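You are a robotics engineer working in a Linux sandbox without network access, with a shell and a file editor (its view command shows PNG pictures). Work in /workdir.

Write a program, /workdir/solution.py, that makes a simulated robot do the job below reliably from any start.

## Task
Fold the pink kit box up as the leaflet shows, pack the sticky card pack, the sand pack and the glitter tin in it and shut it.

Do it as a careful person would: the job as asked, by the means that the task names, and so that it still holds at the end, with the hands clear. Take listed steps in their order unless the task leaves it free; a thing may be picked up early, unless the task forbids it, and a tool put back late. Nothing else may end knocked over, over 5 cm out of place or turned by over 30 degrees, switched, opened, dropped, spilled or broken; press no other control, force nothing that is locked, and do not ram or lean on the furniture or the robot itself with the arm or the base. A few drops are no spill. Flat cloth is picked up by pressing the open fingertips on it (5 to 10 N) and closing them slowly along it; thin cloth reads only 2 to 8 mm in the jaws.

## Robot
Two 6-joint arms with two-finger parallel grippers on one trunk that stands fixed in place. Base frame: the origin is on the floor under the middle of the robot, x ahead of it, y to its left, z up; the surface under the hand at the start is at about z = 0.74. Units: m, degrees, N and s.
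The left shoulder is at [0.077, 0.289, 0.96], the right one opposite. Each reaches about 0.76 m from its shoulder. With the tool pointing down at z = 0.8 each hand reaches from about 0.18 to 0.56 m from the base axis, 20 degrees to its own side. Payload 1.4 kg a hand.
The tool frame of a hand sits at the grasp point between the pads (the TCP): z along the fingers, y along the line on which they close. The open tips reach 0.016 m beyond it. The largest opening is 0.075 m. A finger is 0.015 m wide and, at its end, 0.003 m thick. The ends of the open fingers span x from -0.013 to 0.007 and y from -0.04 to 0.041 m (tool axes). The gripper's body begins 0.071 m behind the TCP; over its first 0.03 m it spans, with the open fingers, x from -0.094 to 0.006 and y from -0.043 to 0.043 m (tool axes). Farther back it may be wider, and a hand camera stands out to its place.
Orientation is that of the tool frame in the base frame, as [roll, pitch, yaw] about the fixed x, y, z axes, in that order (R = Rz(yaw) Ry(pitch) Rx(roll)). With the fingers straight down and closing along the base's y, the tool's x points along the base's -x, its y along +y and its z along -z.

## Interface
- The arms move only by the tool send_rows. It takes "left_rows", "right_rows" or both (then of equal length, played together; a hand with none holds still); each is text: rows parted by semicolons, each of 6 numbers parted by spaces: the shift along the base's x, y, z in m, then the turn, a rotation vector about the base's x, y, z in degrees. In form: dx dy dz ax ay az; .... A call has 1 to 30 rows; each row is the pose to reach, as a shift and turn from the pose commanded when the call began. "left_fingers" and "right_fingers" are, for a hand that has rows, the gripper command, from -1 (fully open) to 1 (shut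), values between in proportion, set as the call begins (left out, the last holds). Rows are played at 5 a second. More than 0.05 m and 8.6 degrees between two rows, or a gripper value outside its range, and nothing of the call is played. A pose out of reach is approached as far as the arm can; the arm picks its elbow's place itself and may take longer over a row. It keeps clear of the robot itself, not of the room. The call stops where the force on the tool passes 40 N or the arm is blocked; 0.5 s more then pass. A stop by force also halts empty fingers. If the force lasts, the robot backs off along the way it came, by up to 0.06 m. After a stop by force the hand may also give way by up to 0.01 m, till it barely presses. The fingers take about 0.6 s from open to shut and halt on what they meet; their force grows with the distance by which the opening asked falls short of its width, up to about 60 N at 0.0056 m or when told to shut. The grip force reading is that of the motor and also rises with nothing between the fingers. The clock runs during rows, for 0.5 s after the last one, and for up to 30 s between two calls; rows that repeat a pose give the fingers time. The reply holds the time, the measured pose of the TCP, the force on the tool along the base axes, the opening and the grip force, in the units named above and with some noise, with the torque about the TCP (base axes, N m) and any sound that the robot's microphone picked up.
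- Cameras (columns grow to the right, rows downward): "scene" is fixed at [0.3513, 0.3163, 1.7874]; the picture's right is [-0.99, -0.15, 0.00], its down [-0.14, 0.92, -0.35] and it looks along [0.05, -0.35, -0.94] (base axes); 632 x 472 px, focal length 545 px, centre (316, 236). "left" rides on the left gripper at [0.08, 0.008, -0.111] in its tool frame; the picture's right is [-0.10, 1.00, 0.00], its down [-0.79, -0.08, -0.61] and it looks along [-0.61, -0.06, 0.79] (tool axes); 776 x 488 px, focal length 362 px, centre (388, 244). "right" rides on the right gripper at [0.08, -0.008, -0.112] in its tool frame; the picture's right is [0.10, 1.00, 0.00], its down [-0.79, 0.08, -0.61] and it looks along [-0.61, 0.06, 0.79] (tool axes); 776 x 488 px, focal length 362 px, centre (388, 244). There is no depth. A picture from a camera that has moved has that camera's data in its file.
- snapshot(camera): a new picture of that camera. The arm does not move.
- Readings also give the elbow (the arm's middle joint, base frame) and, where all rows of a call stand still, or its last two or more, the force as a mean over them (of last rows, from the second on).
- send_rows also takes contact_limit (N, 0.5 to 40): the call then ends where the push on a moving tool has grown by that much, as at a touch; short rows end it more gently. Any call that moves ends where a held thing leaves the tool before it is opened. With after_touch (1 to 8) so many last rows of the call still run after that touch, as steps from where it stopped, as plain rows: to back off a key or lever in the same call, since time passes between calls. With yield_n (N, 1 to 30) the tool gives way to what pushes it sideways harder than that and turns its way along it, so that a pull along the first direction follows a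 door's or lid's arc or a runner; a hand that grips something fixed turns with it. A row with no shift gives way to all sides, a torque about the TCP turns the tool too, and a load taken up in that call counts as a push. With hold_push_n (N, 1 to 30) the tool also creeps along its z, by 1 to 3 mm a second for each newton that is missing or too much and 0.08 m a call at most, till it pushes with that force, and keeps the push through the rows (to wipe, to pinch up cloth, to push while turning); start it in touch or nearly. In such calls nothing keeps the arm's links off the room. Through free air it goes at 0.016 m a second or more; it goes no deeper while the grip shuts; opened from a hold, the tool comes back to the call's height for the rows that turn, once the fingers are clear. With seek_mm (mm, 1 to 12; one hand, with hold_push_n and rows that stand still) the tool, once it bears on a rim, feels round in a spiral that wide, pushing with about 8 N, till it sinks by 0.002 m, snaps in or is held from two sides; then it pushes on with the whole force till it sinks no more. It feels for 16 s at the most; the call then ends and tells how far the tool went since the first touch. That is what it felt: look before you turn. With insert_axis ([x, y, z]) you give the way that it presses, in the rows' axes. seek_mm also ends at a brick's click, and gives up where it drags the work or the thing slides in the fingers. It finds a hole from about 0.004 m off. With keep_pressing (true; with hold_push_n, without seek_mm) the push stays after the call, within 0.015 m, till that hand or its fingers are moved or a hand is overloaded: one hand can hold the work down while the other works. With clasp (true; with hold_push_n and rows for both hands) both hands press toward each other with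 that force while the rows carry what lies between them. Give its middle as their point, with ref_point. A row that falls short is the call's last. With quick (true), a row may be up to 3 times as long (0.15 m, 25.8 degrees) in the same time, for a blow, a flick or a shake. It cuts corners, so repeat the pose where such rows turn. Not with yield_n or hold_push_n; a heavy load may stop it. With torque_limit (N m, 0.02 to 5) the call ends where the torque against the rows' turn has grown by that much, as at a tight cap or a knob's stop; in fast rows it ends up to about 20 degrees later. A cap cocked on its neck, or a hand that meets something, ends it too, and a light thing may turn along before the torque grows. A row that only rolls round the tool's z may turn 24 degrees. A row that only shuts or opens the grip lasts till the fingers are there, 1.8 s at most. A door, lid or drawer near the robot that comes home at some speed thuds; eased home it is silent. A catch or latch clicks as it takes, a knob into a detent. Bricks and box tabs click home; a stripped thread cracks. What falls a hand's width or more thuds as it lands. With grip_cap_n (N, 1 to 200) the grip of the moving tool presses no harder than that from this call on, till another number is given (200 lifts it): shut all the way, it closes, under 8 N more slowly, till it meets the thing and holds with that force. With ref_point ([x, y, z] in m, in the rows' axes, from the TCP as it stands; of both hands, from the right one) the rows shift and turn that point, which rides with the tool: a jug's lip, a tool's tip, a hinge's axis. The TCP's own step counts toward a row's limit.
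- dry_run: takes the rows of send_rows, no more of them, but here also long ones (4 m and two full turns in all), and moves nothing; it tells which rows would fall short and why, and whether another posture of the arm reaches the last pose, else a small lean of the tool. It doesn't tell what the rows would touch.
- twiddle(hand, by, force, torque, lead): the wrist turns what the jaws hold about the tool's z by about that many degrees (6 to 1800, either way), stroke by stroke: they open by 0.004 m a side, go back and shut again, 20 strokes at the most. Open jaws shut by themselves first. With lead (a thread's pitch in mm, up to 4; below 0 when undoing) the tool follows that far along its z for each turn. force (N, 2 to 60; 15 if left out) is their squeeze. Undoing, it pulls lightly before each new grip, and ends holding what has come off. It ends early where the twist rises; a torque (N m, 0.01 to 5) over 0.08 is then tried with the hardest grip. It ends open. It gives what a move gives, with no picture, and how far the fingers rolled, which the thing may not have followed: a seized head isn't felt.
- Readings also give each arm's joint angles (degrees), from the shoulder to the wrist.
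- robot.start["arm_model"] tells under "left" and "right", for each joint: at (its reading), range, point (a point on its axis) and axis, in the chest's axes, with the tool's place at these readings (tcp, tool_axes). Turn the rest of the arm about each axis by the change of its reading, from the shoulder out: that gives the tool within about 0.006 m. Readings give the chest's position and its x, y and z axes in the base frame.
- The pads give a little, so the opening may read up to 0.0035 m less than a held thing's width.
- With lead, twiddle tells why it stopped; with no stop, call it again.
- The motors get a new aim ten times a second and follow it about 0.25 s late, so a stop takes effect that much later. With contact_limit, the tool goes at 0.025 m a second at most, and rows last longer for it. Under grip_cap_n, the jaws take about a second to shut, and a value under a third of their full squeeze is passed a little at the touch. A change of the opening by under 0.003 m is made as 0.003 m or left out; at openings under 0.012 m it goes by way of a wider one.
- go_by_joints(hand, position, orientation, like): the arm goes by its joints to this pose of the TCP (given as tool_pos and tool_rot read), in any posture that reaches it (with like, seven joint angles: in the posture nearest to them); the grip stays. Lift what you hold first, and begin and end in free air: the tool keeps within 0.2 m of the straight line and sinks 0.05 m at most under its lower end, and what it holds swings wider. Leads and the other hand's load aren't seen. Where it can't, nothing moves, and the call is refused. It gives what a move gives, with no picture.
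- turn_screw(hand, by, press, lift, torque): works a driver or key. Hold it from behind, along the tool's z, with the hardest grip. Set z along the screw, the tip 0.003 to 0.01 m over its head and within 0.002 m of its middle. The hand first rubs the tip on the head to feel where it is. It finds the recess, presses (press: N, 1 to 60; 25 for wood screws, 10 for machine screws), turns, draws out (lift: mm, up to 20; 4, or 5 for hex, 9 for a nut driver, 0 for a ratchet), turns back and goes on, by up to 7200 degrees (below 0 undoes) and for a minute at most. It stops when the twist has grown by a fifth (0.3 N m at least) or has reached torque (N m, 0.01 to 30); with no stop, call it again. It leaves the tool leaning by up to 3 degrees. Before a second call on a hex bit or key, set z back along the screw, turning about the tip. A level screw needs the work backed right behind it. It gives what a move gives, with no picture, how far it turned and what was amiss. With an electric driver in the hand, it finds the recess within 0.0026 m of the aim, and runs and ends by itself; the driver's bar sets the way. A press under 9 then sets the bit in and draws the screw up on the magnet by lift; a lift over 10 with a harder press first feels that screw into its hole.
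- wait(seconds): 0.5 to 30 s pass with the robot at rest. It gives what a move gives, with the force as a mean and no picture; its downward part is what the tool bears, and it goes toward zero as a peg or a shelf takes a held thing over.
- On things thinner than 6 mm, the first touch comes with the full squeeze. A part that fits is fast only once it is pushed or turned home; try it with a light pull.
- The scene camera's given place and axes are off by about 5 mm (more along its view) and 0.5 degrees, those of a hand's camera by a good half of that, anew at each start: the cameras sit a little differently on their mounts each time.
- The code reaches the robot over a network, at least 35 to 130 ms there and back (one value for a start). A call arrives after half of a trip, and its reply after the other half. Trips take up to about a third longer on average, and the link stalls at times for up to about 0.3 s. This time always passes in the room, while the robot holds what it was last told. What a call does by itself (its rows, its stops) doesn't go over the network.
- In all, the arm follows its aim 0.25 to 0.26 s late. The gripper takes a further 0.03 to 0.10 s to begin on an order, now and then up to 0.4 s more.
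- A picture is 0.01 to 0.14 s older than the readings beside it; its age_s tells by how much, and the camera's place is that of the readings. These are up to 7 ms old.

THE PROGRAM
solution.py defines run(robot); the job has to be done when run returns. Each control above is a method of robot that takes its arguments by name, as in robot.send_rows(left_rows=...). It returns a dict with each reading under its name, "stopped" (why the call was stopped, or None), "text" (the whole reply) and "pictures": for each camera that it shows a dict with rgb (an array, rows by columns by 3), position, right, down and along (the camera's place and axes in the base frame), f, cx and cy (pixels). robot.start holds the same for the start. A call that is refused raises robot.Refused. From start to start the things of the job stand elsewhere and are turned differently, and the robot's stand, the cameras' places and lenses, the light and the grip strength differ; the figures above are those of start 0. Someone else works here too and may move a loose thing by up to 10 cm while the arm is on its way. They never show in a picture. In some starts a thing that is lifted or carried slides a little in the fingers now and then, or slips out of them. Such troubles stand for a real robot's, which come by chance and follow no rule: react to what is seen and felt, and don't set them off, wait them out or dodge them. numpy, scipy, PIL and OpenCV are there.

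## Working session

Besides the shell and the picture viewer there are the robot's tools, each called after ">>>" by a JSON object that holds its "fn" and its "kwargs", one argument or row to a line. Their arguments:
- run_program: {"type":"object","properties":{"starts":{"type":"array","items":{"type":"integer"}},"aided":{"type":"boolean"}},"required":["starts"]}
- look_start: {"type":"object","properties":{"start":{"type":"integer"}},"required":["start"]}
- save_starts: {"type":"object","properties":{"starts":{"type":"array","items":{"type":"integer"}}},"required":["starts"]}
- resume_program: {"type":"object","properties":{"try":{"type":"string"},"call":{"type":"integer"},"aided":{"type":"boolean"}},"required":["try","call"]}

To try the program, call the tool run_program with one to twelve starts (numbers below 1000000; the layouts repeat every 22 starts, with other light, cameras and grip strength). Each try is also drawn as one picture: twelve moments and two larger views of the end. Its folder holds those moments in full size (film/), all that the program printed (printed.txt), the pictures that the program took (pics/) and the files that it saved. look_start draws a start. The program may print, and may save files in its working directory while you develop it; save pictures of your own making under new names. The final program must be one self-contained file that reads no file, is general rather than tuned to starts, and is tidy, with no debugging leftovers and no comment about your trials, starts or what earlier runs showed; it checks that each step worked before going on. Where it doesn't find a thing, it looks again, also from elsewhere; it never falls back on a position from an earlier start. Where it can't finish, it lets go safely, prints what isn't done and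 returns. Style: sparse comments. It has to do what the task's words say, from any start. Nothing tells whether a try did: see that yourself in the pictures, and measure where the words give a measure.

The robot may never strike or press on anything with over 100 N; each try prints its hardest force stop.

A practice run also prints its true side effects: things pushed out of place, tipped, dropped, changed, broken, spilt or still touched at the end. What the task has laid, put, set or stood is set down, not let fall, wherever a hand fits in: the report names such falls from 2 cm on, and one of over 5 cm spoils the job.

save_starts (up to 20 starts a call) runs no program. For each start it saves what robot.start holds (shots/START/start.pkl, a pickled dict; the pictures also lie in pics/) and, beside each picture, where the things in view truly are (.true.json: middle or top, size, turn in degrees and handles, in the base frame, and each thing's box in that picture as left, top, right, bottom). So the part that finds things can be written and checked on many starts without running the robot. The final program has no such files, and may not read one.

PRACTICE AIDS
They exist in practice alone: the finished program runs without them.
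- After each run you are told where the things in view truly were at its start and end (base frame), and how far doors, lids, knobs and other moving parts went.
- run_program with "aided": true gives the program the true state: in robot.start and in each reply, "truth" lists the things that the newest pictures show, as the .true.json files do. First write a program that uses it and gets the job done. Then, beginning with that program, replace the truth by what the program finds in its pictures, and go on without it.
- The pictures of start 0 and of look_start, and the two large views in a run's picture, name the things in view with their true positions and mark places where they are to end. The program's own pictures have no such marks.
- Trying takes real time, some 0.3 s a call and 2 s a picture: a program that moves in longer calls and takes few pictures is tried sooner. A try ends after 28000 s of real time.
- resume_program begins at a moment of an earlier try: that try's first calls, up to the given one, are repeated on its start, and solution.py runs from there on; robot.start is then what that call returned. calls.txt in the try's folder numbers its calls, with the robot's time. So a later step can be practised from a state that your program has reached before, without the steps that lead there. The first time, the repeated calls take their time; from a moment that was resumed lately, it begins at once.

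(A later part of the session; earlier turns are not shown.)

```bash
cd /workdir && cat src/f_bench.py src/d_poses.py src/b_box.py
```

```text
# The part of the table that the box may sweep, and the places for the work on it.
ZONE = np.array([[.15, -.36], [.61, .29]])
MIDDLE = (.415, -.015, 180)
WING_PLACE = {-1: (.48, -.01, 148), 1: (.49, .06, 172)}


def zoned(box, corners):
    """The box shifted by the least into the zone."""
    points = (box.centre + corners @ box.R.T)[:, :2]
    shift = (ZONE[0] - points.min(0)).clip(min=0) + (ZONE[1] - points.max(0)).clip(max=0)
    return Box(box.centre + np.r_[shift, 0], box.R, box.angles)


class Bench:
    """The arms at the table: their ways through free air, their looks and their touches."""

    def __init__(self, robot):
        self.link = Link(robot)
        self.arms = self.left, self.right = self.link.arms
        self.sight = Sight(self.link, self.arms)
        self.box, self.otherwise, self.fast, self.items, self.pressed = None, [], set(), {}, False
        self.missed, self.blocking = [], []
        self.random = np.random.default_rng(0)

    def other(self, arm):
        return self.left if arm is self.right else self.right

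    def resting(self, arm):
        axes = frame([.13, -.4 * SIDE[arm.hand], -.9], np.array([-.3, SIDE[arm.hand], 0]))
        return Aim([.33, .3 * SIDE[arm.hand], .95], axes, point=ZERO)

    def aside(self, arm):
        return Aim([.25, .52 * SIDE[arm.hand], .97], DOWN, point=ZERO)

    def way(self, arm, aim, gap):
        """Joint angles that lead to the aim clear of everything."""
        beside, ends = self.other(arm).body(), [arm.wanted, arm.solve(aim)]

        def clearances(q):
            points = arm.body(q, gap)
            box = np.min(self.box.distance(points) - RADII) if self.box else 1
            return points, np.array([room(points, self.link.far) + .01, np.min(points[:, 2] - RADII) - TABLE - .015,
                                     apart(points, beside) - .015, box])
        tight = [clearances(q) for q in ends]

        @cache
        def clear(a, b):
            number = int(abs(nodes[b] - nodes[a]).max() / 2) + 2
            for t in self.random.permutation(number + 1) / number:
                points, gaps = clearances(nodes[a] + (nodes[b] - nodes[a]) * t)
                need = np.min([least - .002 + .12 * norm(points - at)[:FINGERS].min() for at, least in tight], 0)
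                if np.any(gaps < need.clip(max=.014)):
                    return False
            return True
        vias = [self.resting(arm), self.aside(arm)]
        for end in (arm.aim, aim):
            vias += [end.lifted(40), end.lifted(90), end.back(45), end.back(45).lifted(60)]
            vias += [Aim(np.r_[end.p[:2] * part + arm_base(arm.hand)[:2] * (1 - part), z],
                         leaning(arm.hand, end.p, 25, 0, 0)) for part, z in product((.75, 1), (.9, 1))]
        nodes = ends + [q for q in map(arm.joints_for, vias) if within_limits(q)]
        others = range(2, len(nodes))
        routes = [(0, *middle, 1) for number in range(4) for middle in permutations(others, number)]
        lengths = cdist(nodes, nodes) + 15
        for route in sorted(routes, key=lambda route: lengths[route[:-1], route[1:]].sum()):
            if all(map(clear, route, route[1:])):
                return [nodes[k] for k in route[1:]]
        raise Failed('the %s hand has no free way' % arm.hand)

    def go(self, arm, aim, grip=None):
        arm.follow(self.way(arm, aim, max(arm.gap(), grip or 0)), aim, grip, grip_cap_n=200)

    def rest(self, *arms):
        for arm in arms:
            if norm(arm.aim.tcp() - self.resting(arm).p) > .03:
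                self.go(arm, self.resting(arm))
            if arm.adrift:
                self.link.anchor(arm)
                arm.forget()

    def expect(self, angles, *otherwise):
        """Notes how creases should stand now, and how else they may."""
        self.otherwise += [*otherwise, {crease: self.box.angles[crease] for crease in angles}]
        self.box = self.box.bent(angles)

    def look(self, *arms, moved=4):
        """Finds the box again in these hands' pictures, of which the first counts most; None is the scene camera."""
        views = [self.sight.view(arm) for arm in arms]
        box = self.sight.find(self.box, views, self.otherwise, self.fast, moved)
        if box is None and None not in arms:
            box = self.sight.find(self.box, views + [self.sight.view()], self.otherwise, self.fast, 10)
        if box is None:
            raise Failed('the box isn\'t seen')
        self.box = box

    def inspect(self):
        self.rest(*self.arms)
        self.look(None, *self.arms, moved=8)
        self.otherwise.clear()

    def reach(self, arm, pose, grip=None):
        """Goes to a pose near the box and looks from there; follows the box if it has been moved."""
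        helping = [self.other(arm)] * self.near_box(self.other(arm))
        for _ in range(3):
            self.go(arm, pose(), grip)
            self.look(arm, *helping)
            if norm(pose().p - arm.aim.p) < .02:
                return
        raise Failed('the box doesn\'t stay in its place')

    def land(self, arm, aim):
        """Lowers the fingers till they bear on what lies about at the aim; gives the aim at that height."""
        arm.move(aim.lifted(6))
        arm.settle()
        arm.move(aim.lifted(-3.5), step=.003)
        for _ in range(5):
            height = arm.where()[2]
            if height - arm.aim.p[2] > .0016:
                return aim.lifted((height - aim.p[2]) * 1000 + .3)
            arm.move(arm.aim.lifted(-2))
        raise Failed('there is nothing under the fingers')

    def pinch(self, arm, least=1, most=5):
        arm.grip(0)
        if not least < arm.gap() < most:
            raise Failed('the %s hand missed its grip' % arm.hand)

    def release(self, arm, gap=26, back=55):
        arm.move(arm.aim.moved())
        arm.grip(gap, grip_cap_n=200)
        arm.move(arm.aim.back(back))

    def near_box(self, arm):
        return bool(self.box and np.min(self.box.distance(arm.body()) - RADII) < .02)

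    def let_go(self):
        """Takes both hands off whatever they touch."""
        for arm in self.arms:
            with suppress(Failed):
                arm.forget()
                if self.near_box(arm) or arm.aim.p[2] < TABLE + .06:
                    arm.move(arm.aim)
                    arm.grip(min(75, arm.gap() + 22), grip_cap_n=200)
                    arm.move(max([arm.aim.back(50), arm.aim.back(30).lifted(35), arm.aim.lifted(50)],
                                 key=lambda aim: arm.ease([aim]) > -3))
        for arm in self.arms:
            with suppress(Failed):
                self.rest(arm)

    def find_blank(self):
        middle = Box.lying(.42, -.03, 0)
        for arm in (None, *self.arms):
            if arm:
                self.go(arm, self.resting(arm))
            view = self.sight.view(arm)
            box = search_box(view, middle, .24, range(0, 360, 5))
            box = fit_box(box, [view], np.r_[8, 8, FIXED[2:5], 4, FIXED[6:]], [np.repeat([5, 1.5 if arm else .3], 3)])[0]
            if share(box, [view]) > .5:
                self.box = box.level()
                self.sight.place_blank(self.box)
                self.sight.learn(view)
                return view
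        raise Failed('the blank isn\'t seen')

    def viewpoints(self, arm, number):
        """Poses that show the blank, with joint angles as unlike as can be."""
        options, beside = [], self.other(arm).body()
        for x, y, distance, tilt, azimuth, roll in self.random.uniform(
                [-50, -80, .2, 0, -100, -100], [50, 170, .36, 55, 100, 100], (500, 6)):
            target = self.box.at((x, y, 0))
            aim = watching(arm.hand, target, distance, leaning(arm.hand, target, tilt, azimuth, roll))
            q, points = arm.posed(aim, 75)
            if (arm.ease([aim], 75, beside) > 8 and np.min(points[:, 2] - RADII) > TABLE + .055
                    and points[len(HAND) - 1, 2] > TABLE + .62 * distance):
                options.append((q, aim))
        chosen = [max(options, key=lambda option: option[1].p[2] - .2 * option[1].R[2, 2])]
        while len(chosen) < number:
            chosen.append(max(options, key=lambda option: min(norm((option[0] - q) * [2, 2, 2, 1, 1, .6]) for q, _ in chosen)))
        return [aim for _, aim in chosen]

    def survey(self):
        for arm in self.arms:
            self.go(arm, self.aside(arm), 75)
        for arm in self.arms:
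            self.sight.view(arm)
        self.find_blank()
        for arm in self.arms:
            views, learned = [], 0
            for aim in self.viewpoints(arm, 11):
                with suppress(Failed):
                    self.go(arm, aim)
                    arm.settle()
                    views.append(self.sight.view(arm))
                    if self.sight.learn(views[-1]):
                        learned += 1
                        if not self.sight.knows_scene():
                            self.sight.learn(self.sight.view())
                    else:
                        self.go(arm, self.aside(arm))
                        self.find_blank()
                if learned == 7:
                    break
            if learned < 4:
                raise Failed('the %s hand\'s camera doesn\'t show the blank' % arm.hand)
            self.sight.learn_mount(arm, views)
            self.box = self.sight.blank(self.sight.state)
            self.go(arm, self.aside(arm))


def astride(box, panel, angle, camera, lean, along=0, out=22, force=ZERO):
    """The fingers on both faces of a panel; the camera is on that side along its crease, and leans to it."""
    _, crease, way, _ = PANELS[panel]
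    line = abs(np.cross(UP, way))
    axes = frame(-way * cos(lean) - line * camera * sin(lean), line * camera)
    return box.bent({panel: angle}).aim(crease + way * out + line * along, axes, panel, force)


def over_side(s, camera, lean, tilt):
    """Tool axes that point down and, by the tilt, inwards over a side of the blank."""
    return frame(-(s * X * sin(tilt) + UP * cos(tilt)) * cos(lean) - Y * camera * sin(lean), Y * camera)


def on_edge(box, s, camera, lean, point, tilt=8, force=ZERO):
    """The outer finger's lowest corner at a point."""
    axes = over_side(s, camera, lean, tilt)
    return box.aim(point, axes, force=force, tip=pad(axes[0, 1] * s, 75) + X * lean / 6000)


def swung(s, angle, radius):
    """A point of the blank when that side is lifted about the other side's crease."""
    return np.array([s * (radius * cos(angle) - 76.5), 0, radius * sin(angle)])


def levered(box, s, angle):
    """The blank while that side is lifted; the lid rides up on its lower wing."""
    return box.tipped(NAME[-s] + 'side', angle).bent({'back wall': angle / 3.6})


def lever_poses(box, s, camera, lean):
    side = NAME[s] + 'side'
    return [on_edge(box, s, camera, lean, swung(s, 0, 205)), on_edge(box, s, camera, lean, swung(s, 26, 197), 4, -8 * s * X),
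            on_edge(box, s, camera, lean, swung(s, 1, 218), 40),
            astride(box.tipped(NAME[-s] + 'side', 33), side, 12, camera, lean), astride(box, side, 88, camera, lean)]


def leaning(hand, at, tilt, azimuth, roll):
    """Tool axes that lean from the vertical, with the azimuth and the roll reckoned from the way the arm points."""
    outwards = atan2(*(at - arm_base(hand))[1::-1])
    way = rot_z(outwards + azimuth) @ X
    return frame(way * sin(tilt) - UP * cos(tilt), rot_z(outwards + roll) @ -X)


def watching(hand, target, distance, axes):
    """The pose that shows the target in the part of the hand's picture that the fingers leave free."""
    at, camera = camera_mount(hand, ERROR_MEAN)
    return Aim(target - axes @ (camera @ unit([0, -.3, 1]) * distance + at), axes, point=ZERO)


def from_front(tilt):
    return frame([0, sin(tilt), -cos(tilt)], X)


def from_behind(tilt, skew=0):
    return rot_z(-skew) @ frame([0, -sin(tilt), -cos(tilt)], X)


def on_ear(box, s, end, angle, off=5):
    """The shut fingers against the outer face of an ear."""
    ear = NAME[s] + END[end] + 'ear'
    at = box.bent({ear: angle}).at((s * 97.5, end * np.interp(angle, [60, 140], [106, 98]), -off), ear)
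    return Aim(at, box.R @ frame([0, -end * sin(42), -cos(42)], end * Y))


def behind(box, angles, panel, y, axes, push, ahead=3):
    """The shut fingers against the outer face of a panel, with the box bent to these angles."""
    bent = box.bent(angles)
    return Aim(bent.at((0, y, -1.2), panel), box.R @ axes, bent.place(panel)[1][:, 2] * push,
               pad(axes[2, 1], 2 * ahead))


def behind_front(box, angle):
    return behind(box, {'front wall': angle, 'wall top': 0, 'inner wall': 0}, 'front wall', -147, from_front(57),
                  min(4, angle / 6))


def behind_lid(box, wall, lid, reach, push=2):
    tilt = np.interp(wall + lid, [100, 165], [55, 25])
    return behind(box, {'back wall': wall, 'lid': lid}, 'lid', 114 + reach, from_behind(tilt, tilt * 25 / 55), push,
                  np.interp(wall + lid, [110, 150], [3, -1]))


def rolling(box, angle):
    """One finger rolls the inner wall over by this angle; the other comes to back the front wall. Also the gap."""
    top = min(.6 * angle, 88)
    bent = box.bent({'front wall': 90, 'wall top': top, 'inner wall': angle - top})
    at = box.local(bent.at((0, -148, -1.2), 'inner wall'))
    span = at[1] + 70.2 + np.interp(angle, [75, 110], [9, 0])
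    tilt = np.clip(atan2(at[2] - 21, span), 0, 57)
    gap = span / cos(tilt)
    inner = 300 / (34 if angle < 130 else 27)
    outer = max(0, (300 - inner * (27 + 7 * cos(angle - top) + 45 * cos(angle))) / 21)
    axes = from_front(tilt)
    return box.aim(at, axes, force=[0, inner * cos(angle) + .7 * outer * (angle > 100), -inner * sin(angle)],
                   tip=pad(axes[1, 1] + axes[2, 1], gap + np.interp(angle, [20, 60], [6, 0]))), gap


def backing_front(box, off):
    """The lower finger of the open hand behind the front wall, and the upper one over the inner wall."""
    return box.aim((0, -70.2 - off, 25 - off / 5), from_front(45), tip=pad(-from_front(45)[2, 1], 62))


def on_wing(box, s, angle):
    return astride(box, NAME[s] + 'lid wing', angle, 1, 68, 26, 24)


def on_flap(box, wall, angle):
    return astride(box.bent({'back wall': wall}), 'lid flap', angle, 1, 30, 0, 19)


def finger_end(y):
    return np.array([1, y, 16]) / 1000


def on_rim(box, up=0, y=-65, force=ZERO):
    return box.aim((0, y, 47 + up), from_front(45), force=force, tip=finger_end(-5))


def spanning(box, wall, lid, push=0):
    """The upper finger of the open hand pushes the lid, so that the lower one comes to lie behind the back wall."""
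    angle = wall + lid
    at = box.bent({'back wall': wall, 'lid': lid}).at((0, 114 + np.interp(angle, [130, 155], [62, 61]), -1.2), 'lid')
    return box.aim(box.local(at), from_behind(min(187 - angle, 56), np.interp(angle, [100, 140], [20, 0])),
                   force=push * np.array([0, -sin(angle), cos(angle) - .25]), tip=finger_end(34.5))


def backing(box, y=64.2, force=ZERO):
    return box.aim((0, y, 34), from_behind(45), force=force, tip=finger_end(-33))


def tucking(box, wall, angle, beyond, off=0, push=0):
    """The lower finger stands beyond the flap's crease by so much, while the upper one lies on the lid."""
    tilt = max(33, 281 - 1.6 * angle)
    aim = box.bent({'back wall': wall, 'lid': angle - wall}).aim(
        (0, 242 + beyond, 21.7 - off), frame([0, -sin(tilt), cos(tilt)], X), 'lid', tip=finger_end(21))
    return aim.moved(force=push * unit(box.at((0, 70, 40)) - aim.p) - 2 * UP * (push > 0))


def on_lid(box, up, finger=0):
    return box.aim((0, -40, 46.2 + up), from_front(0), tip=finger_end(-finger))


class Grip(namedtuple('Grip', 'arm s camera lean along', defaults=[0])):
    """A way for a hand to hold the box: by a side, or by the front wall where s is 0."""

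    def pose(self, box, angle=88):
        if self.s:
            return astride(box, NAME[self.s] + 'side', angle, self.camera, self.lean, self.along, 23)
        return box.aim((self.along, -65.5, 24), frame([-self.camera * sin(self.lean), 0, -cos(self.lean)], X * self.camera))

    def approach(self, box):
        """The poses above the panel, before it and astride it."""
        aim = self.pose(box, np.clip(box.angles[NAME[self.s] + 'side'], 36, 88) if self.s else 88)
        return [aim.back(35).lifted(25), aim.back(35), aim]

    def scoop(self, box):
        """The same for a side that lies nearly flat, with the lower finger along the table."""
        axes = self.pose(box, 36).R
        low = Aim(box.at((self.s * 103.5, self.along, 3)), axes, point=pad(-axes[2, 1], 26))
        before = low.moved(box.R[:, 0] * self.s * .028)
        return [before.lifted(60), before.lifted(4), low]


# The blank, in mm: x across, y from the front wall to the lid, z from the middle of the card.
CARD = 2.4
BLANK_MIDDLE = np.array([0, 56., 0])
NAME, END = {-1: 'left ', 1: 'right '}, {-1: 'front ', 1: 'back '}


def mirrored(half):
    return half + [(-x, y) for x, y in half[::-1]]


def blank():
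    """For each panel: its parent, a point on its crease, the way that it extends, and its outline."""
    panels = {
        'base': (None, (0, 0), (0, 1), mirrored([(76.5, -69), (76.5, 69)])),
        'front wall': ('base', (0, -69), (0, -1), mirrored([(77.5, -114), (77.5, -69)])),
        'wall top': ('front wall', (0, -114), (0, -1), mirrored([(73.5, -121), (73.5, -114)])),
        'inner wall': ('wall top', (0, -121), (0, -1),
                       mirrored([(22, -163.4), (25, -166.4), (57, -166.4), (60, -163.4), (70.6, -163.4), (73.5, -121)])),
        'back wall': ('base', (0, 69), (0, 1), mirrored([(76.5, 69), (76.5, 114)])),
        'lid': ('back wall', (0, 114), (0, 1), mirrored([(72.2, 114), (72.2, 242)])),
        'lid flap': ('lid', (0, 242), (0, 1), mirrored([(66.8, 242), (55.4, 277.8)]))}
    for s, name in NAME.items():
        for panel, parent, crease, way, outline in (
                ('side', 'base', (76.5, 0), (1, 0), [(76.5, -66), (121.1, -66), (121.1, 66), (76.5, 66)]),
                ('front ear', name + 'side', (100, -66), (0, -1),
                 [(79.5, -66), (79.5, -124.1), (109.2, -124.1), (119.3, -103.8), (119.3, -66)]),
                ('back ear', name + 'side', (100, 66), (0, 1),
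                 [(119.3, 66), (119.3, 97.8), (109.2, 117.6), (79.5, 117.6), (79.5, 66)]),
                ('lid wing', 'lid', (72.2, 178), (1, 0),
                 [(72.2, 119), (78, 120.6), (85.8, 125.3), (93.8, 134.1), (101.7, 146.2), (108.7, 160.3),
                  (108.7, 220.3), (72.2, 234.5)])):
            panels[name + panel] = (parent, (s * crease[0], crease[1]), (s * way[0], way[1]),
                                    [(s * x, y) for x, y in outline[::s]])
    return {name: (parent, np.r_[crease, 0.], np.r_[way, 0.], np.c_[outline, np.zeros(len(outline))])
            for name, (parent, crease, way, outline) in panels.items()}


PANELS = blank()
INDEX = {name: k for k, name in enumerate(PANELS)}
CREASES = list(PANELS)[1:]


def lineage(panel):
    return [] if panel is None else lineage(PANELS[panel][0]) + [panel]


def bounds():
    """Each panel's convex hull, as lines."""
    lines = np.tile([0, 0, -1e3], (len(PANELS), 10, 1))
    for k, (_, _, _, outline) in enumerate(PANELS.values()):
        corners = cv2.convexHull(outline[:, :2].astype('f4'))[:, 0]
        out = unit((np.roll(corners, -1, 0) - corners)[:, ::-1] * [1, -1])
        lines[k, :len(out)] = np.c_[out, -dot(out, corners)]
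    return lines


def rim_points():
    """Points along the panels' rims: the panel, the point, the way out, and whether the card is cut there."""
    rows = []
    for name, (_, _, _, outline) in PANELS.items():
        creases = [panel[1:3] for other, panel in PANELS.items() if panel[0] and name in (other, panel[0])]
        for a, b in zip(outline, np.roll(outline, -1, 0)):
            number = int((norm(b - a) - 2) / 5)
            for p in a + (b - a) * (np.arange(number)[:, None] + .5) / max(number, 1):
                cut = all(abs(dot(p - crease, way)) > .1 for crease, way in creases)
                rows.append((INDEX[name], p / 1000, np.cross(unit(b - a), UP), cut))
    return [np.array(column) for column in zip(*rows)]


BOUNDS = bounds()
RIM_PANEL, RIM_POINT, RIM_OUT, RIM_CUT = rim_points()
MOVES = np.array([[crease in lineage(panel) for crease in CREASES] for panel in PANELS])


class Box:
    """The pose of the box and the angles of its creases."""

    def __init__(self, centre, R, angles=None):
        self.centre, self.R = np.array(centre, float), R
        self.angles = dict(dict.fromkeys(CREASES, 0.), **(angles or {}))

    @staticmethod
    def lying(x, y, yaw, angles=None):
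        return Box([x, y, TABLE + CARD / 2000], rot_z(yaw), angles)

    def yaw(self):
        return atan2(self.R[1, 0], self.R[0, 0])

    def lie(self):
        return (*self.centre[:2], self.yaw())

    def level(self):
        return Box.lying(*self.lie(), self.angles)

    def bent(self, angles):
        return Box(self.centre, self.R, dict(self.angles, **angles))

    def tipped(self, panel, angle):
        """The box turned up about the crease of a panel that stays where it is."""
        crease, way = PANELS[panel][1:3]
        R = self.R @ turn(np.cross(UP, way) * angle)
        return Box(self.centre + (self.R - R) @ crease / 1000, R, self.angles).bent({panel: self.angles[panel] + angle})

    def folded(self, panel, p, R):
        crease, way = PANELS[panel][1:3]
        axes = R @ turn(np.array([way[1], -way[0], 0]) * self.angles[panel])
        return p + (R - axes) @ crease / 1000, axes

    def place(self, panel):
        return (self.centre, self.R) if panel == 'base' else self.folded(panel, *self.place(PANELS[panel][0]))

    def places(self):
        places = {'base': (self.centre, self.R)}
        for panel in CREASES:
            places[panel] = self.folded(panel, *places[PANELS[panel][0]])
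        return [np.array(column) for column in zip(*places.values())]

    def at(self, point, panel='base'):
        p, R = self.place(panel)
        return p + np.asarray(point, float) @ R.T / 1000

    def local(self, p):
        return (p - self.centre) @ self.R * 1000

    def outlines(self):
        return [p + panel[3] @ R.T / 1000 for p, R, panel in zip(*self.places(), PANELS.values())]

    def aim(self, point, axes, panel='base', force=ZERO, tip=TIP):
        return Aim(self.at(point, panel), self.place(panel)[1] @ axes, self.R @ np.array(force, float), tip)

    def distance(self, points):
        p, R = self.places()
        local = (points - p[:, None]) @ R * 1000
        beside = np.max(local[..., :2] @ BOUNDS[..., :2].transpose(0, 2, 1) + BOUNDS[:, None, :, 2], -1)
        return np.min(np.hypot(beside.clip(0), local[..., 2]), 0) / 1000

    def hit(self, origin, rays):
        """How far along each ray it meets each panel."""
        p, R = self.places()
        start, way = (origin - p)[:, None] @ R, rays @ R
        t = -start[..., 2] / (way[..., 2] + 1e-12)
        at = (start + t[..., None] * way)[..., :2] * 1000
        inside = np.max(at @ BOUNDS[..., :2].transpose(0, 2, 1) + BOUNDS[:, None, :, 2], -1) < 0
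        return np.where(inside & (t > 0), t, np.inf)
```

```bash
cd /workdir && cat src/a_arm.py
```

```text
"""Folds the kit box, packs it and shuts it."""
import re
from collections import Counter, namedtuple
from contextlib import suppress
from functools import cache
from heapq import heappop, heappush
from itertools import count, groupby, permutations, product, takewhile

import cv2
import numpy as np
from scipy.spatial.distance import cdist
from scipy.spatial.transform import Rotation

TABLE = 0.74
STAND, FAR = 0.172, 0.69
X, Y, UP = np.eye(3)
ZERO = np.zeros(3)
DOWN = np.diag([-1., 1, -1])
TIP = np.array([.0015, 0, .014])
SIDE = {'left': 1, 'right': -1}
LIMITS = np.array([[-148, 173], [-88, 118], [16, 175], [-88, 88], [2, 178], [-118, 118.]])
STIFFNESS = np.array([4.4, 7.1, 4.4, .39, .33, .18])
FRICTION = np.array([.08, .24, .14, .45, .55, .62])
FLEX = np.array([.01, .028, .01, .44, .43, .1])
FLANGE = np.array([[0, 0, 1.], [0, 1, 0], [-1, 0, 0]])
# An arm's errors: joint offsets, base shift, base tilt, link lengths, sag, camera shift, camera turn.
ERROR_MEAN = np.r_[0, .65, -.1, 0, 0, 0, 0, 0, -3.3, 0, -1, -1.7, -1.4, -.5, 0, .28, .05, .44, .43, 0, np.zeros(6)]
ERROR_SD = np.r_[1, .5, .5, 2, 2, 2.5, 10, 6, 3, .15, .2, .8, .8, .6, .01, .1, .1, .15, .15, .05, [1.9] * 3, [.25] * 3]


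class Failed(Exception):
    pass


class Slipped(Failed):
    pass


def sin(a):
    return np.sin(np.radians(a))


def cos(a):
    return np.cos(np.radians(a))


def atan2(y, x):
    return np.degrees(np.arctan2(y, x))


def wrap(a):
    return (a + 180) % 360 - 180


def norm(v):
    return np.sqrt(np.sum(np.square(v), -1))


def unit(v):
    return np.asarray(v, float) / (norm(v)[..., None] + 1e-12)


def dot(a, b):
    return np.sum(a * b, -1)


def turn(v):
    return cv2.Rodrigues(np.radians(np.asarray(v, float)))[0]


def turn_of(R):
    return np.degrees(Rotation.from_matrix(R).as_rotvec())


def rot_x(a):
    return turn([a, 0, 0])


def rot_y(a):
    return turn([0, a, 0])


def rot_z(a):
    return turn([0, 0, a])


def frame(z, x):
    """Tool axes with the fingers along z and the camera's side towards x."""
    z = unit(z)
    x = unit(x - np.dot(x, z) * z)
    return np.array([x, np.cross(z, x), z]).T


def pad(sign, gap):
    """The tip of one finger, in the tool's axes."""
    return TIP + Y * np.sign(sign) * gap / 2000


def arm_base(hand):
    return np.array([.06, .3 * SIDE[hand], .96])


def chain(hand, q, link=ZERO):
    """The joints' points and axes, and the tool's pose."""
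    s, base = SIDE[hand], arm_base(hand)
    R0 = rot_z(-s * q[0])
    shoulder = base + R0[:, 0] * .02
    R1 = R0 @ rot_y(q[1])
    elbow = shoulder + R1[:, 2] * (.264 + link[0])
    R2 = R1 @ rot_y(q[2] - 90)
    fore = elbow + R2 @ [.245 + link[1], 0, .06 + .24 * link[1]]
    R3 = R2 @ rot_y(q[3])
    wrist = fore + R3[:, 0] * (.074 + link[2])
    R4 = R3 @ rot_z(s * (q[4] - 90))
    R5 = R4 @ rot_x(-s * q[5])
    points = np.array([base, shoulder, elbow, fore, wrist, wrist])
    axes = np.array([-s * UP, R0[:, 1], R0[:, 1], R0[:, 1], s * R3[:, 2], -s * R4[:, 0]])
    return points, axes, wrist + R5 @ [.1663, 0, -.044], R5 @ FLANGE


def inverse(hand, p, R):
    s = SIDE[hand]
    w = p - .1663 * R[:, 2] - .044 * R[:, 0] - arm_base(hand)
    yaw = atan2(w[1], w[0])
    z = rot_z(-yaw) @ R[:, 2]
    pitch, swing = atan2(-z[2], z[0]), atan2(z[1], np.hypot(z[0], z[2]))
    M = (rot_z(yaw) @ rot_y(pitch) @ rot_z(swing)).T @ R @ FLANGE.T
    r, u = np.hypot(w[0], w[1]) - .02 - .074 * cos(pitch), w[2] + .074 * sin(pitch)
    upper, fore = .264, np.hypot(.245, .06)
    c = (r * r + u * u - upper ** 2 - fore ** 2) / (2 * upper * fore)
    if abs(c) > 1:
        return None
    bend = np.degrees(np.arccos(c))
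    shoulder = atan2(r, u) - atan2(fore * sin(bend), upper + fore * c)
    elbow = bend + atan2(.06, .245)
    return np.array([-s * yaw, shoulder, elbow, pitch - shoulder - elbow + 90, 90 + s * swing,
                     -s * atan2(M[2, 1], M[1, 1])])


def within_limits(q):
    return q is not None and np.all(q > LIMITS[:, 0]) and np.all(q < LIMITS[:, 1])


def levers(hand, q, point):
    """The joints' torques for each newton at a point of the tool."""
    points, axes, p, R = chain(hand, q)
    return np.cross(axes, p + R @ point - points)


def gravity(hand, q):
    P, A, p, R = chain(hand, q)
    masses = [(1.47, (P[1] + P[2]) / 2), (.98, (P[2] + P[3]) / 2),
              (.47, P[3] + (P[4] - P[3]) * .676 + SIDE[hand] * A[4] * .03),
              (.4, P[4] + R[:, 2] * .01), (.7, p - R @ [.035, 0, .09])]
    torque = np.zeros(6)
    for j, (mass, centre) in enumerate(masses, 2):
        d = centre - P[:j]
        torque[:j] -= 9.81 * mass * (A[:j, 0] * d[:, 1] - A[:j, 1] * d[:, 0])
    return torque / [1, 10, 5, 1, 1, 1]


def true_pose(hand, q, error):
    p, R = chain(hand, q + error[:6] + error[14:20] * gravity(hand, q), error[11:14] / 1000)[2:]
    tilt = turn([error[9], error[10], 0])
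    return arm_base(hand) + tilt @ (p - arm_base(hand)) + error[6:9] / 1000, tilt @ R


def camera_mount(hand, error):
    s = SIDE[hand]
    axes = frame([-.6088, -.0596 * s, .791], np.array([-.0974 * s, .9952, 0]))
    return np.array([.0803, .0078 * s, -.1119]) + error[20:23] / 1000, turn(error[23:26]) @ axes


def camera_pose(hand, q, error):
    (p, R), (at, axes) = true_pose(hand, q, error), camera_mount(hand, error)
    return p + R @ at, R @ axes


def hand_balls():
    """Balls that fill a hand: x, y, z, radius, and the finger that each moves with."""
    balls = []
    for z, r in ((12.5, 3.5), (6, 3.5), (-1, 4), (-9, 4.5), (-19, 6), (-32, 8), (-46, 11), (-60, 12)):
        edge = np.interp(z, [-71, -55, 9, 15], [-80, -60, -13, -5])
        for x in np.linspace(edge + r, 7 - r, 2 + int((7 - edge - 2 * r) / (1.7 * r))):
            balls += [(x, s * (r - 2 * (r < 5)), z, r, s) for s in (1, -1)]
    balls += [(x, y, -86, 18, 0) for x in np.linspace(-79, -9, 4) for y in np.linspace(-30, 30, 4)]
    balls += [(-44, 0, z, 35, 0) for z in (-115, -150, -190)]
    balls += [(20, 0, -128, 10, 0), (38, 0, -128, 10, 0), (56, 0, -126, 10, 0), (86, 0, -119, 28, 0)]
    return np.array(balls) / [1000, 1000, 1000, 1000, 1]


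HAND = hand_balls()
FINGERS = int(np.sum(HAND[:, 4] != 0))
RADII = np.r_[HAND[:, 3], [.036] * 3, [.046] * 12]


def body(hand, q, p, R, gap):
    """The middles of the balls that fill the hand and the arm."""
    joints, axes = chain(hand, q)[:2]
    t = np.linspace(0, 1, 6)[:, None]
    forearm = turn(axes[2] * 13.8) @ unit(joints[2] - joints[3]) * .21
    wrist = joints[4] + np.outer([0, 0, .74], joints[3] - joints[4]) + np.outer([0, .07, .03], axes[4] * SIDE[hand])
    return np.vstack([p + (HAND[:, :3] + np.outer(HAND[:, 4], Y) * gap / 2000) @ R.T, wrist,
                      joints[3] + forearm * t, joints[2] + (joints[1] - joints[2]) * t])


def apart(one, other):
    return np.min(cdist(one, other) - RADII[:, None] - RADII)


def between(shapes, others):
    return min(map(apart, shapes, others))


def room(points, far):
    """How far the hand and the forearm keep from the robot's stand, its trunk and the leaflet's end of the table."""
    x, y, z = points[:-6].T
    stand = np.maximum(x - STAND, z - .92)
    trunk = np.maximum(x - .14, abs(y) - .16)
    return np.min(np.min([stand, trunk, far - x + .6 * (z - TABLE)], 0) - RADII[:-6])


class Aim:
    """A pose for a point of the tool, and the force and torque that it is to exert there."""

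    def __init__(self, p, R, force=ZERO, point=TIP, torque=ZERO):
        self.p, self.R, self.point = np.array(p, float), R, np.array(point, float)
        self.force, self.torque = np.array(force, float), np.array(torque, float)

    def tcp(self):
        return self.p - self.R @ self.point

    def moved(self, shift=ZERO, force=ZERO):
        return Aim(self.p + shift, self.R, force, self.point)

    def lifted(self, mm):
        return self.moved(UP * mm / 1000)

    def back(self, mm):
        return self.moved(-self.R[:, 2] * mm / 1000)

    def pressing(self, newtons):
        return self.moved(force=-UP * newtons)

    def towards(self, end, rows):
        p, v = self.tcp() + self.R @ end.point, turn_of(end.R @ self.R.T)
        return [Aim(p + (end.p - p) * t, turn(v * t) @ self.R, self.force + (end.force - self.force) * t, end.point,
                    self.torque + (end.torque - self.torque) * t) for t in np.arange(1, rows + 1) / rows]


class Arm:
    """Works in true poses, and leads the soft joints by their friction and their load."""

    def __init__(self, link, hand):
        self.link, self.hand = link, hand
        self.error = ERROR_MEAN.copy()
        self.command, self.adrift = self.reading(), False
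        self.forget()

    def forget(self):
        self.wanted, self.lead = self.joints(), np.zeros(6)
        self.aim = Aim(*true_pose(self.hand, self.wanted, self.error), point=ZERO)

    def reading(self):
        last = self.link.last
        return (np.array(last[self.hand + '_tool_pos'], float),
                Rotation.from_euler('xyz', last[self.hand + '_tool_rot'], degrees=True).as_matrix())

    def joints(self):
        coarse = np.delete(self.link.last[self.hand + '_joint angles'], 2)
        fine = inverse(self.hand, *self.reading())
        return fine if fine is not None and abs(fine - coarse).max() < 1 else coarse

    def gap(self):
        return self.link.last[self.hand + '_finger_gap'] * 1000

    def force(self):
        """The force that the tool exerts, from how far the joints trail their command."""
        q, commanded = self.joints(), inverse(self.hand, *self.command)
        if commanded is None:
            return ZERO
        A = levers(self.hand, q, self.aim.point) / (STIFFNESS * FRICTION)[:, None]
        return np.linalg.lstsq(A, (commanded - q - self.lead) / FRICTION, rcond=None)[0]

    def flexed(self, touching=False):
        q = self.joints()
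        if touching or norm(self.aim.force) > 1:
            return q - FLEX * (levers(self.hand, q, self.aim.point) @ self.force())
        return q

    def where(self):
        p, R = true_pose(self.hand, self.flexed(True), self.error)
        return p + R @ self.aim.point

    def take_aim(self, aim):
        """Goes on from this aim, where the tool already is."""
        self.aim, self.wanted = aim, self.solve(aim)

    def body(self, q=None, gap=None):
        q = self.flexed() if q is None else q
        return body(self.hand, q, *true_pose(self.hand, q, self.error), self.gap() if gap is None else gap)

    def joints_for(self, aim, rounds=3):
        p, R = aim.tcp(), aim.R
        for _ in range(rounds):
            q = inverse(self.hand, p, R)
            if q is None:
                return None
            at, axes = true_pose(self.hand, q, self.error)
            p, R = p + aim.tcp() - at, aim.R @ axes.T @ R
        return inverse(self.hand, p, R)

    def solve(self, aim):
        q = self.joints_for(aim, 2)
        if not within_limits(q):
            self.forget()
            raise Failed('a pose is out of the %s hand\'s reach' % self.hand)
        return q

    def posed(self, aim, gap=30):
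        q = self.joints_for(aim, 1)
        return (None, None) if q is None else (q, body(self.hand, q, aim.tcp(), aim.R, gap))

    def ease(self, aims, gap=30, beside=None, least=-5):
        """How well the poses keep from the joints' limits, the room and the other arm; under 0 they fail."""
        worst = 99
        for aim in aims:
            q, points = self.posed(aim, gap)
            if q is None:
                return -99
            worst = min(worst, np.min(q - LIMITS[:, 0]) - 2, np.min(LIMITS[:, 1] - q) - 2, (q[2] - 14) ** 2 / 70 - 3,
                        500 * room(points, self.link.far), 1000 * np.min((points[:, 2] - RADII)[FINGERS:] - TABLE),
                        99 if beside is None else 500 * apart(points, beside) - 5)
            if worst < least:
                break
        return worst

    def led(self, q, aim):
        """The joint angles to command for the aim's force."""
        torque = levers(self.hand, q, aim.point) @ aim.force + chain(self.hand, q)[1] @ aim.torque
        return q + torque * (1 / STIFFNESS + FLEX)

    def loaded(self, q, aim):
        return chain(self.hand, self.led(q, aim) + self.lead)[2:]

    def shapes(self, aim, gap):
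        """The arm's balls as they truly stand, and as the robot reckons them when it keeps its arms apart."""
        q, points = self.posed(aim, gap)
        return points, body(self.hand, self.led(q, aim), *chain(self.hand, self.led(q, aim))[2:], gap)

    def rows_to(self, end, step):
        start = self.aim
        rows = max(norm(end.p - start.tcp() - start.R @ end.point) / step, norm(end.tcp() - start.tcp()) / .04,
                   norm(turn_of(end.R @ start.R.T)) / 6.5, abs(self.solve(end) - self.wanted).max() / 7,
                   norm(end.force - start.force) / 5)
        return max(1, int(np.ceil(rows - 1e-3)))

    def plan(self, end, rows):
        poses = []
        for self.aim in self.aim.towards(end, rows):
            q = self.solve(self.aim)
            self.lead = np.clip(self.lead + 2 * (q - self.wanted), -FRICTION, FRICTION)
            self.wanted = q
            poses.append(self.loaded(q, self.aim))
        return poses

    def move(self, *aims, step=.04, grip=None, **options):
        poses = [pose for aim in aims for pose in self.plan(aim, self.rows_to(aim, step))]
        self.link.play({self: poses}, {self: grip}, **options)

    def settle(self):
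        bias = np.zeros(6)
        for _ in range(2):
            miss = self.wanted - self.joints()
            if norm(np.radians(miss) @ levers(self.hand, self.wanted, self.aim.point)) < .0007:
                break
            off = abs(miss) > .3 * FRICTION
            same = off & (self.lead * miss > .9 * FRICTION * abs(miss))
            bias += np.clip(miss, -FRICTION, FRICTION) * same
            self.lead = np.where(off, FRICTION * np.sign(miss), self.lead)
            self.link.play({self: [self.loaded(self.wanted + bias, self.aim)]})

    def grip(self, gap, **options):
        self.link.play({self: [self.command] * 3}, {self: gap}, **options)

    def follow(self, route, aim, grip=None, **options):
        poses = []
        for q in route:
            start, self.wanted = self.wanted, q
            self.lead = np.clip(2 * (q - start), -FRICTION, FRICTION)
            reach = norm(chain(self.hand, q)[2] - chain(self.hand, start)[2])
            rows = int(max(abs(q - start).max() / 6.5, reach / .04)) + 1
            poses += poses[-1:] + [chain(self.hand, start + (q - start) * t + self.lead)[2:]
                                   for t in np.arange(1, rows + 1) / rows]
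        self.aim = aim
        self.link.play({self: poses}, {self: grip}, **options)


class Link:
    """Sends commanded poses to the robot as rows."""

    def __init__(self, robot):
        self.robot, self.last, self.sounds, self.far = robot, robot.start, '', FAR
        self.arms = [Arm(self, hand) for hand in SIDE]

    def wait(self, seconds):
        self.heard(self.robot.wait(seconds=seconds))

    def heard(self, reply):
        self.last = reply
        self.sounds += str(reply.get('heard') or '')

    def play(self, paths, grips=None, holding=False, **options):
        """Unless the hand is to be holding something, it goes on where a thing leaves the fingers."""
        paths = {arm: self.divided([arm.command] + path) for arm, path in paths.items()}
        while any(paths.values()):
            number = min(30, max(map(len, paths.values())))
            call, ends = dict(options), {}
            for arm, path in paths.items():
                part = (path + (path[-1:] or [arm.command]) * number)[:number]
                p0, R0 = arm.command
                call[arm.hand + '_rows'] = '; '.join(
                    '%.5f %.5f %.5f %.3f %.3f %.3f' % (*(p - p0), *turn_of(R @ R0.T)) for p, R in part)
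                if (grips or {}).get(arm) is not None:
                    call[arm.hand + '_fingers'] = float(np.clip(1 - grips[arm] / 37.5, -1, 1))
                ends[arm] = part[-1]
            reply = self.robot.send_rows(**call)
            for arm in ends:
                arm.command = ends[arm]
            self.heard(reply)
            stopped = self.last['stopped'] or ''
            if not stopped and 'short by' not in self.last['text']:
                paths = {arm: path[number:] for arm, path in paths.items()}
                continue
            # A stop makes the measured pose the commanded one, for both hands.
            row = re.search(r'row (\d+)', stopped)
            if 'left the tool' in stopped and row and not holding:
                paths = {arm: self.divided([arm.reading()] + (paths.get(arm, [])[int(row.group(1)):] or [arm.command]))
                         for arm in self.arms}
                for arm in self.arms:
                    arm.command = arm.reading()
                continue
            for arm in self.arms if stopped else paths:
                arm.command = arm.reading()
                arm.adrift = True
                if not stopped:
                    self.anchor(arm)
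                arm.forget()
            raise (Slipped if 'left the tool' in stopped else Failed)(stopped or 'the arm fell short of a pose')

    def anchor(self, arm):
        """Makes the commanded pose known again."""
        p, R = arm.reading()
        with suppress(self.robot.Refused):
            self.heard(self.robot.go_by_joints(
                hand=arm.hand, position=list(p + UP * .01), orientation=list(self.last[arm.hand + '_tool_rot']),
                like=list(self.last[arm.hand + '_joint angles'])))
            arm.command, arm.adrift = (p + UP * .01, R), False

    @staticmethod
    def divided(poses):
        out = []
        for (p0, R0), (p1, R1) in zip(poses, poses[1:]):
            v = turn_of(R1 @ R0.T)
            rows = int(max(norm(p1 - p0) / .048, norm(v) / 8.3)) + 1
            out += [(p0 + (p1 - p0) * k / rows, turn(v * k / rows) @ R0) for k in range(1, rows + 1)]
        return out

    def together(self, arms, stages, step=.04):
        """Moves the arms in step; each stage has an aim for each."""
        paths = {arm: [] for arm in arms}
        for aims in stages:
            rows = max(arm.rows_to(aim, step) for arm, aim in zip(arms, aims))
            for arm, aim in zip(arms, aims):
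                paths[arm] += arm.plan(aim, rows)
        self.play(paths)
```

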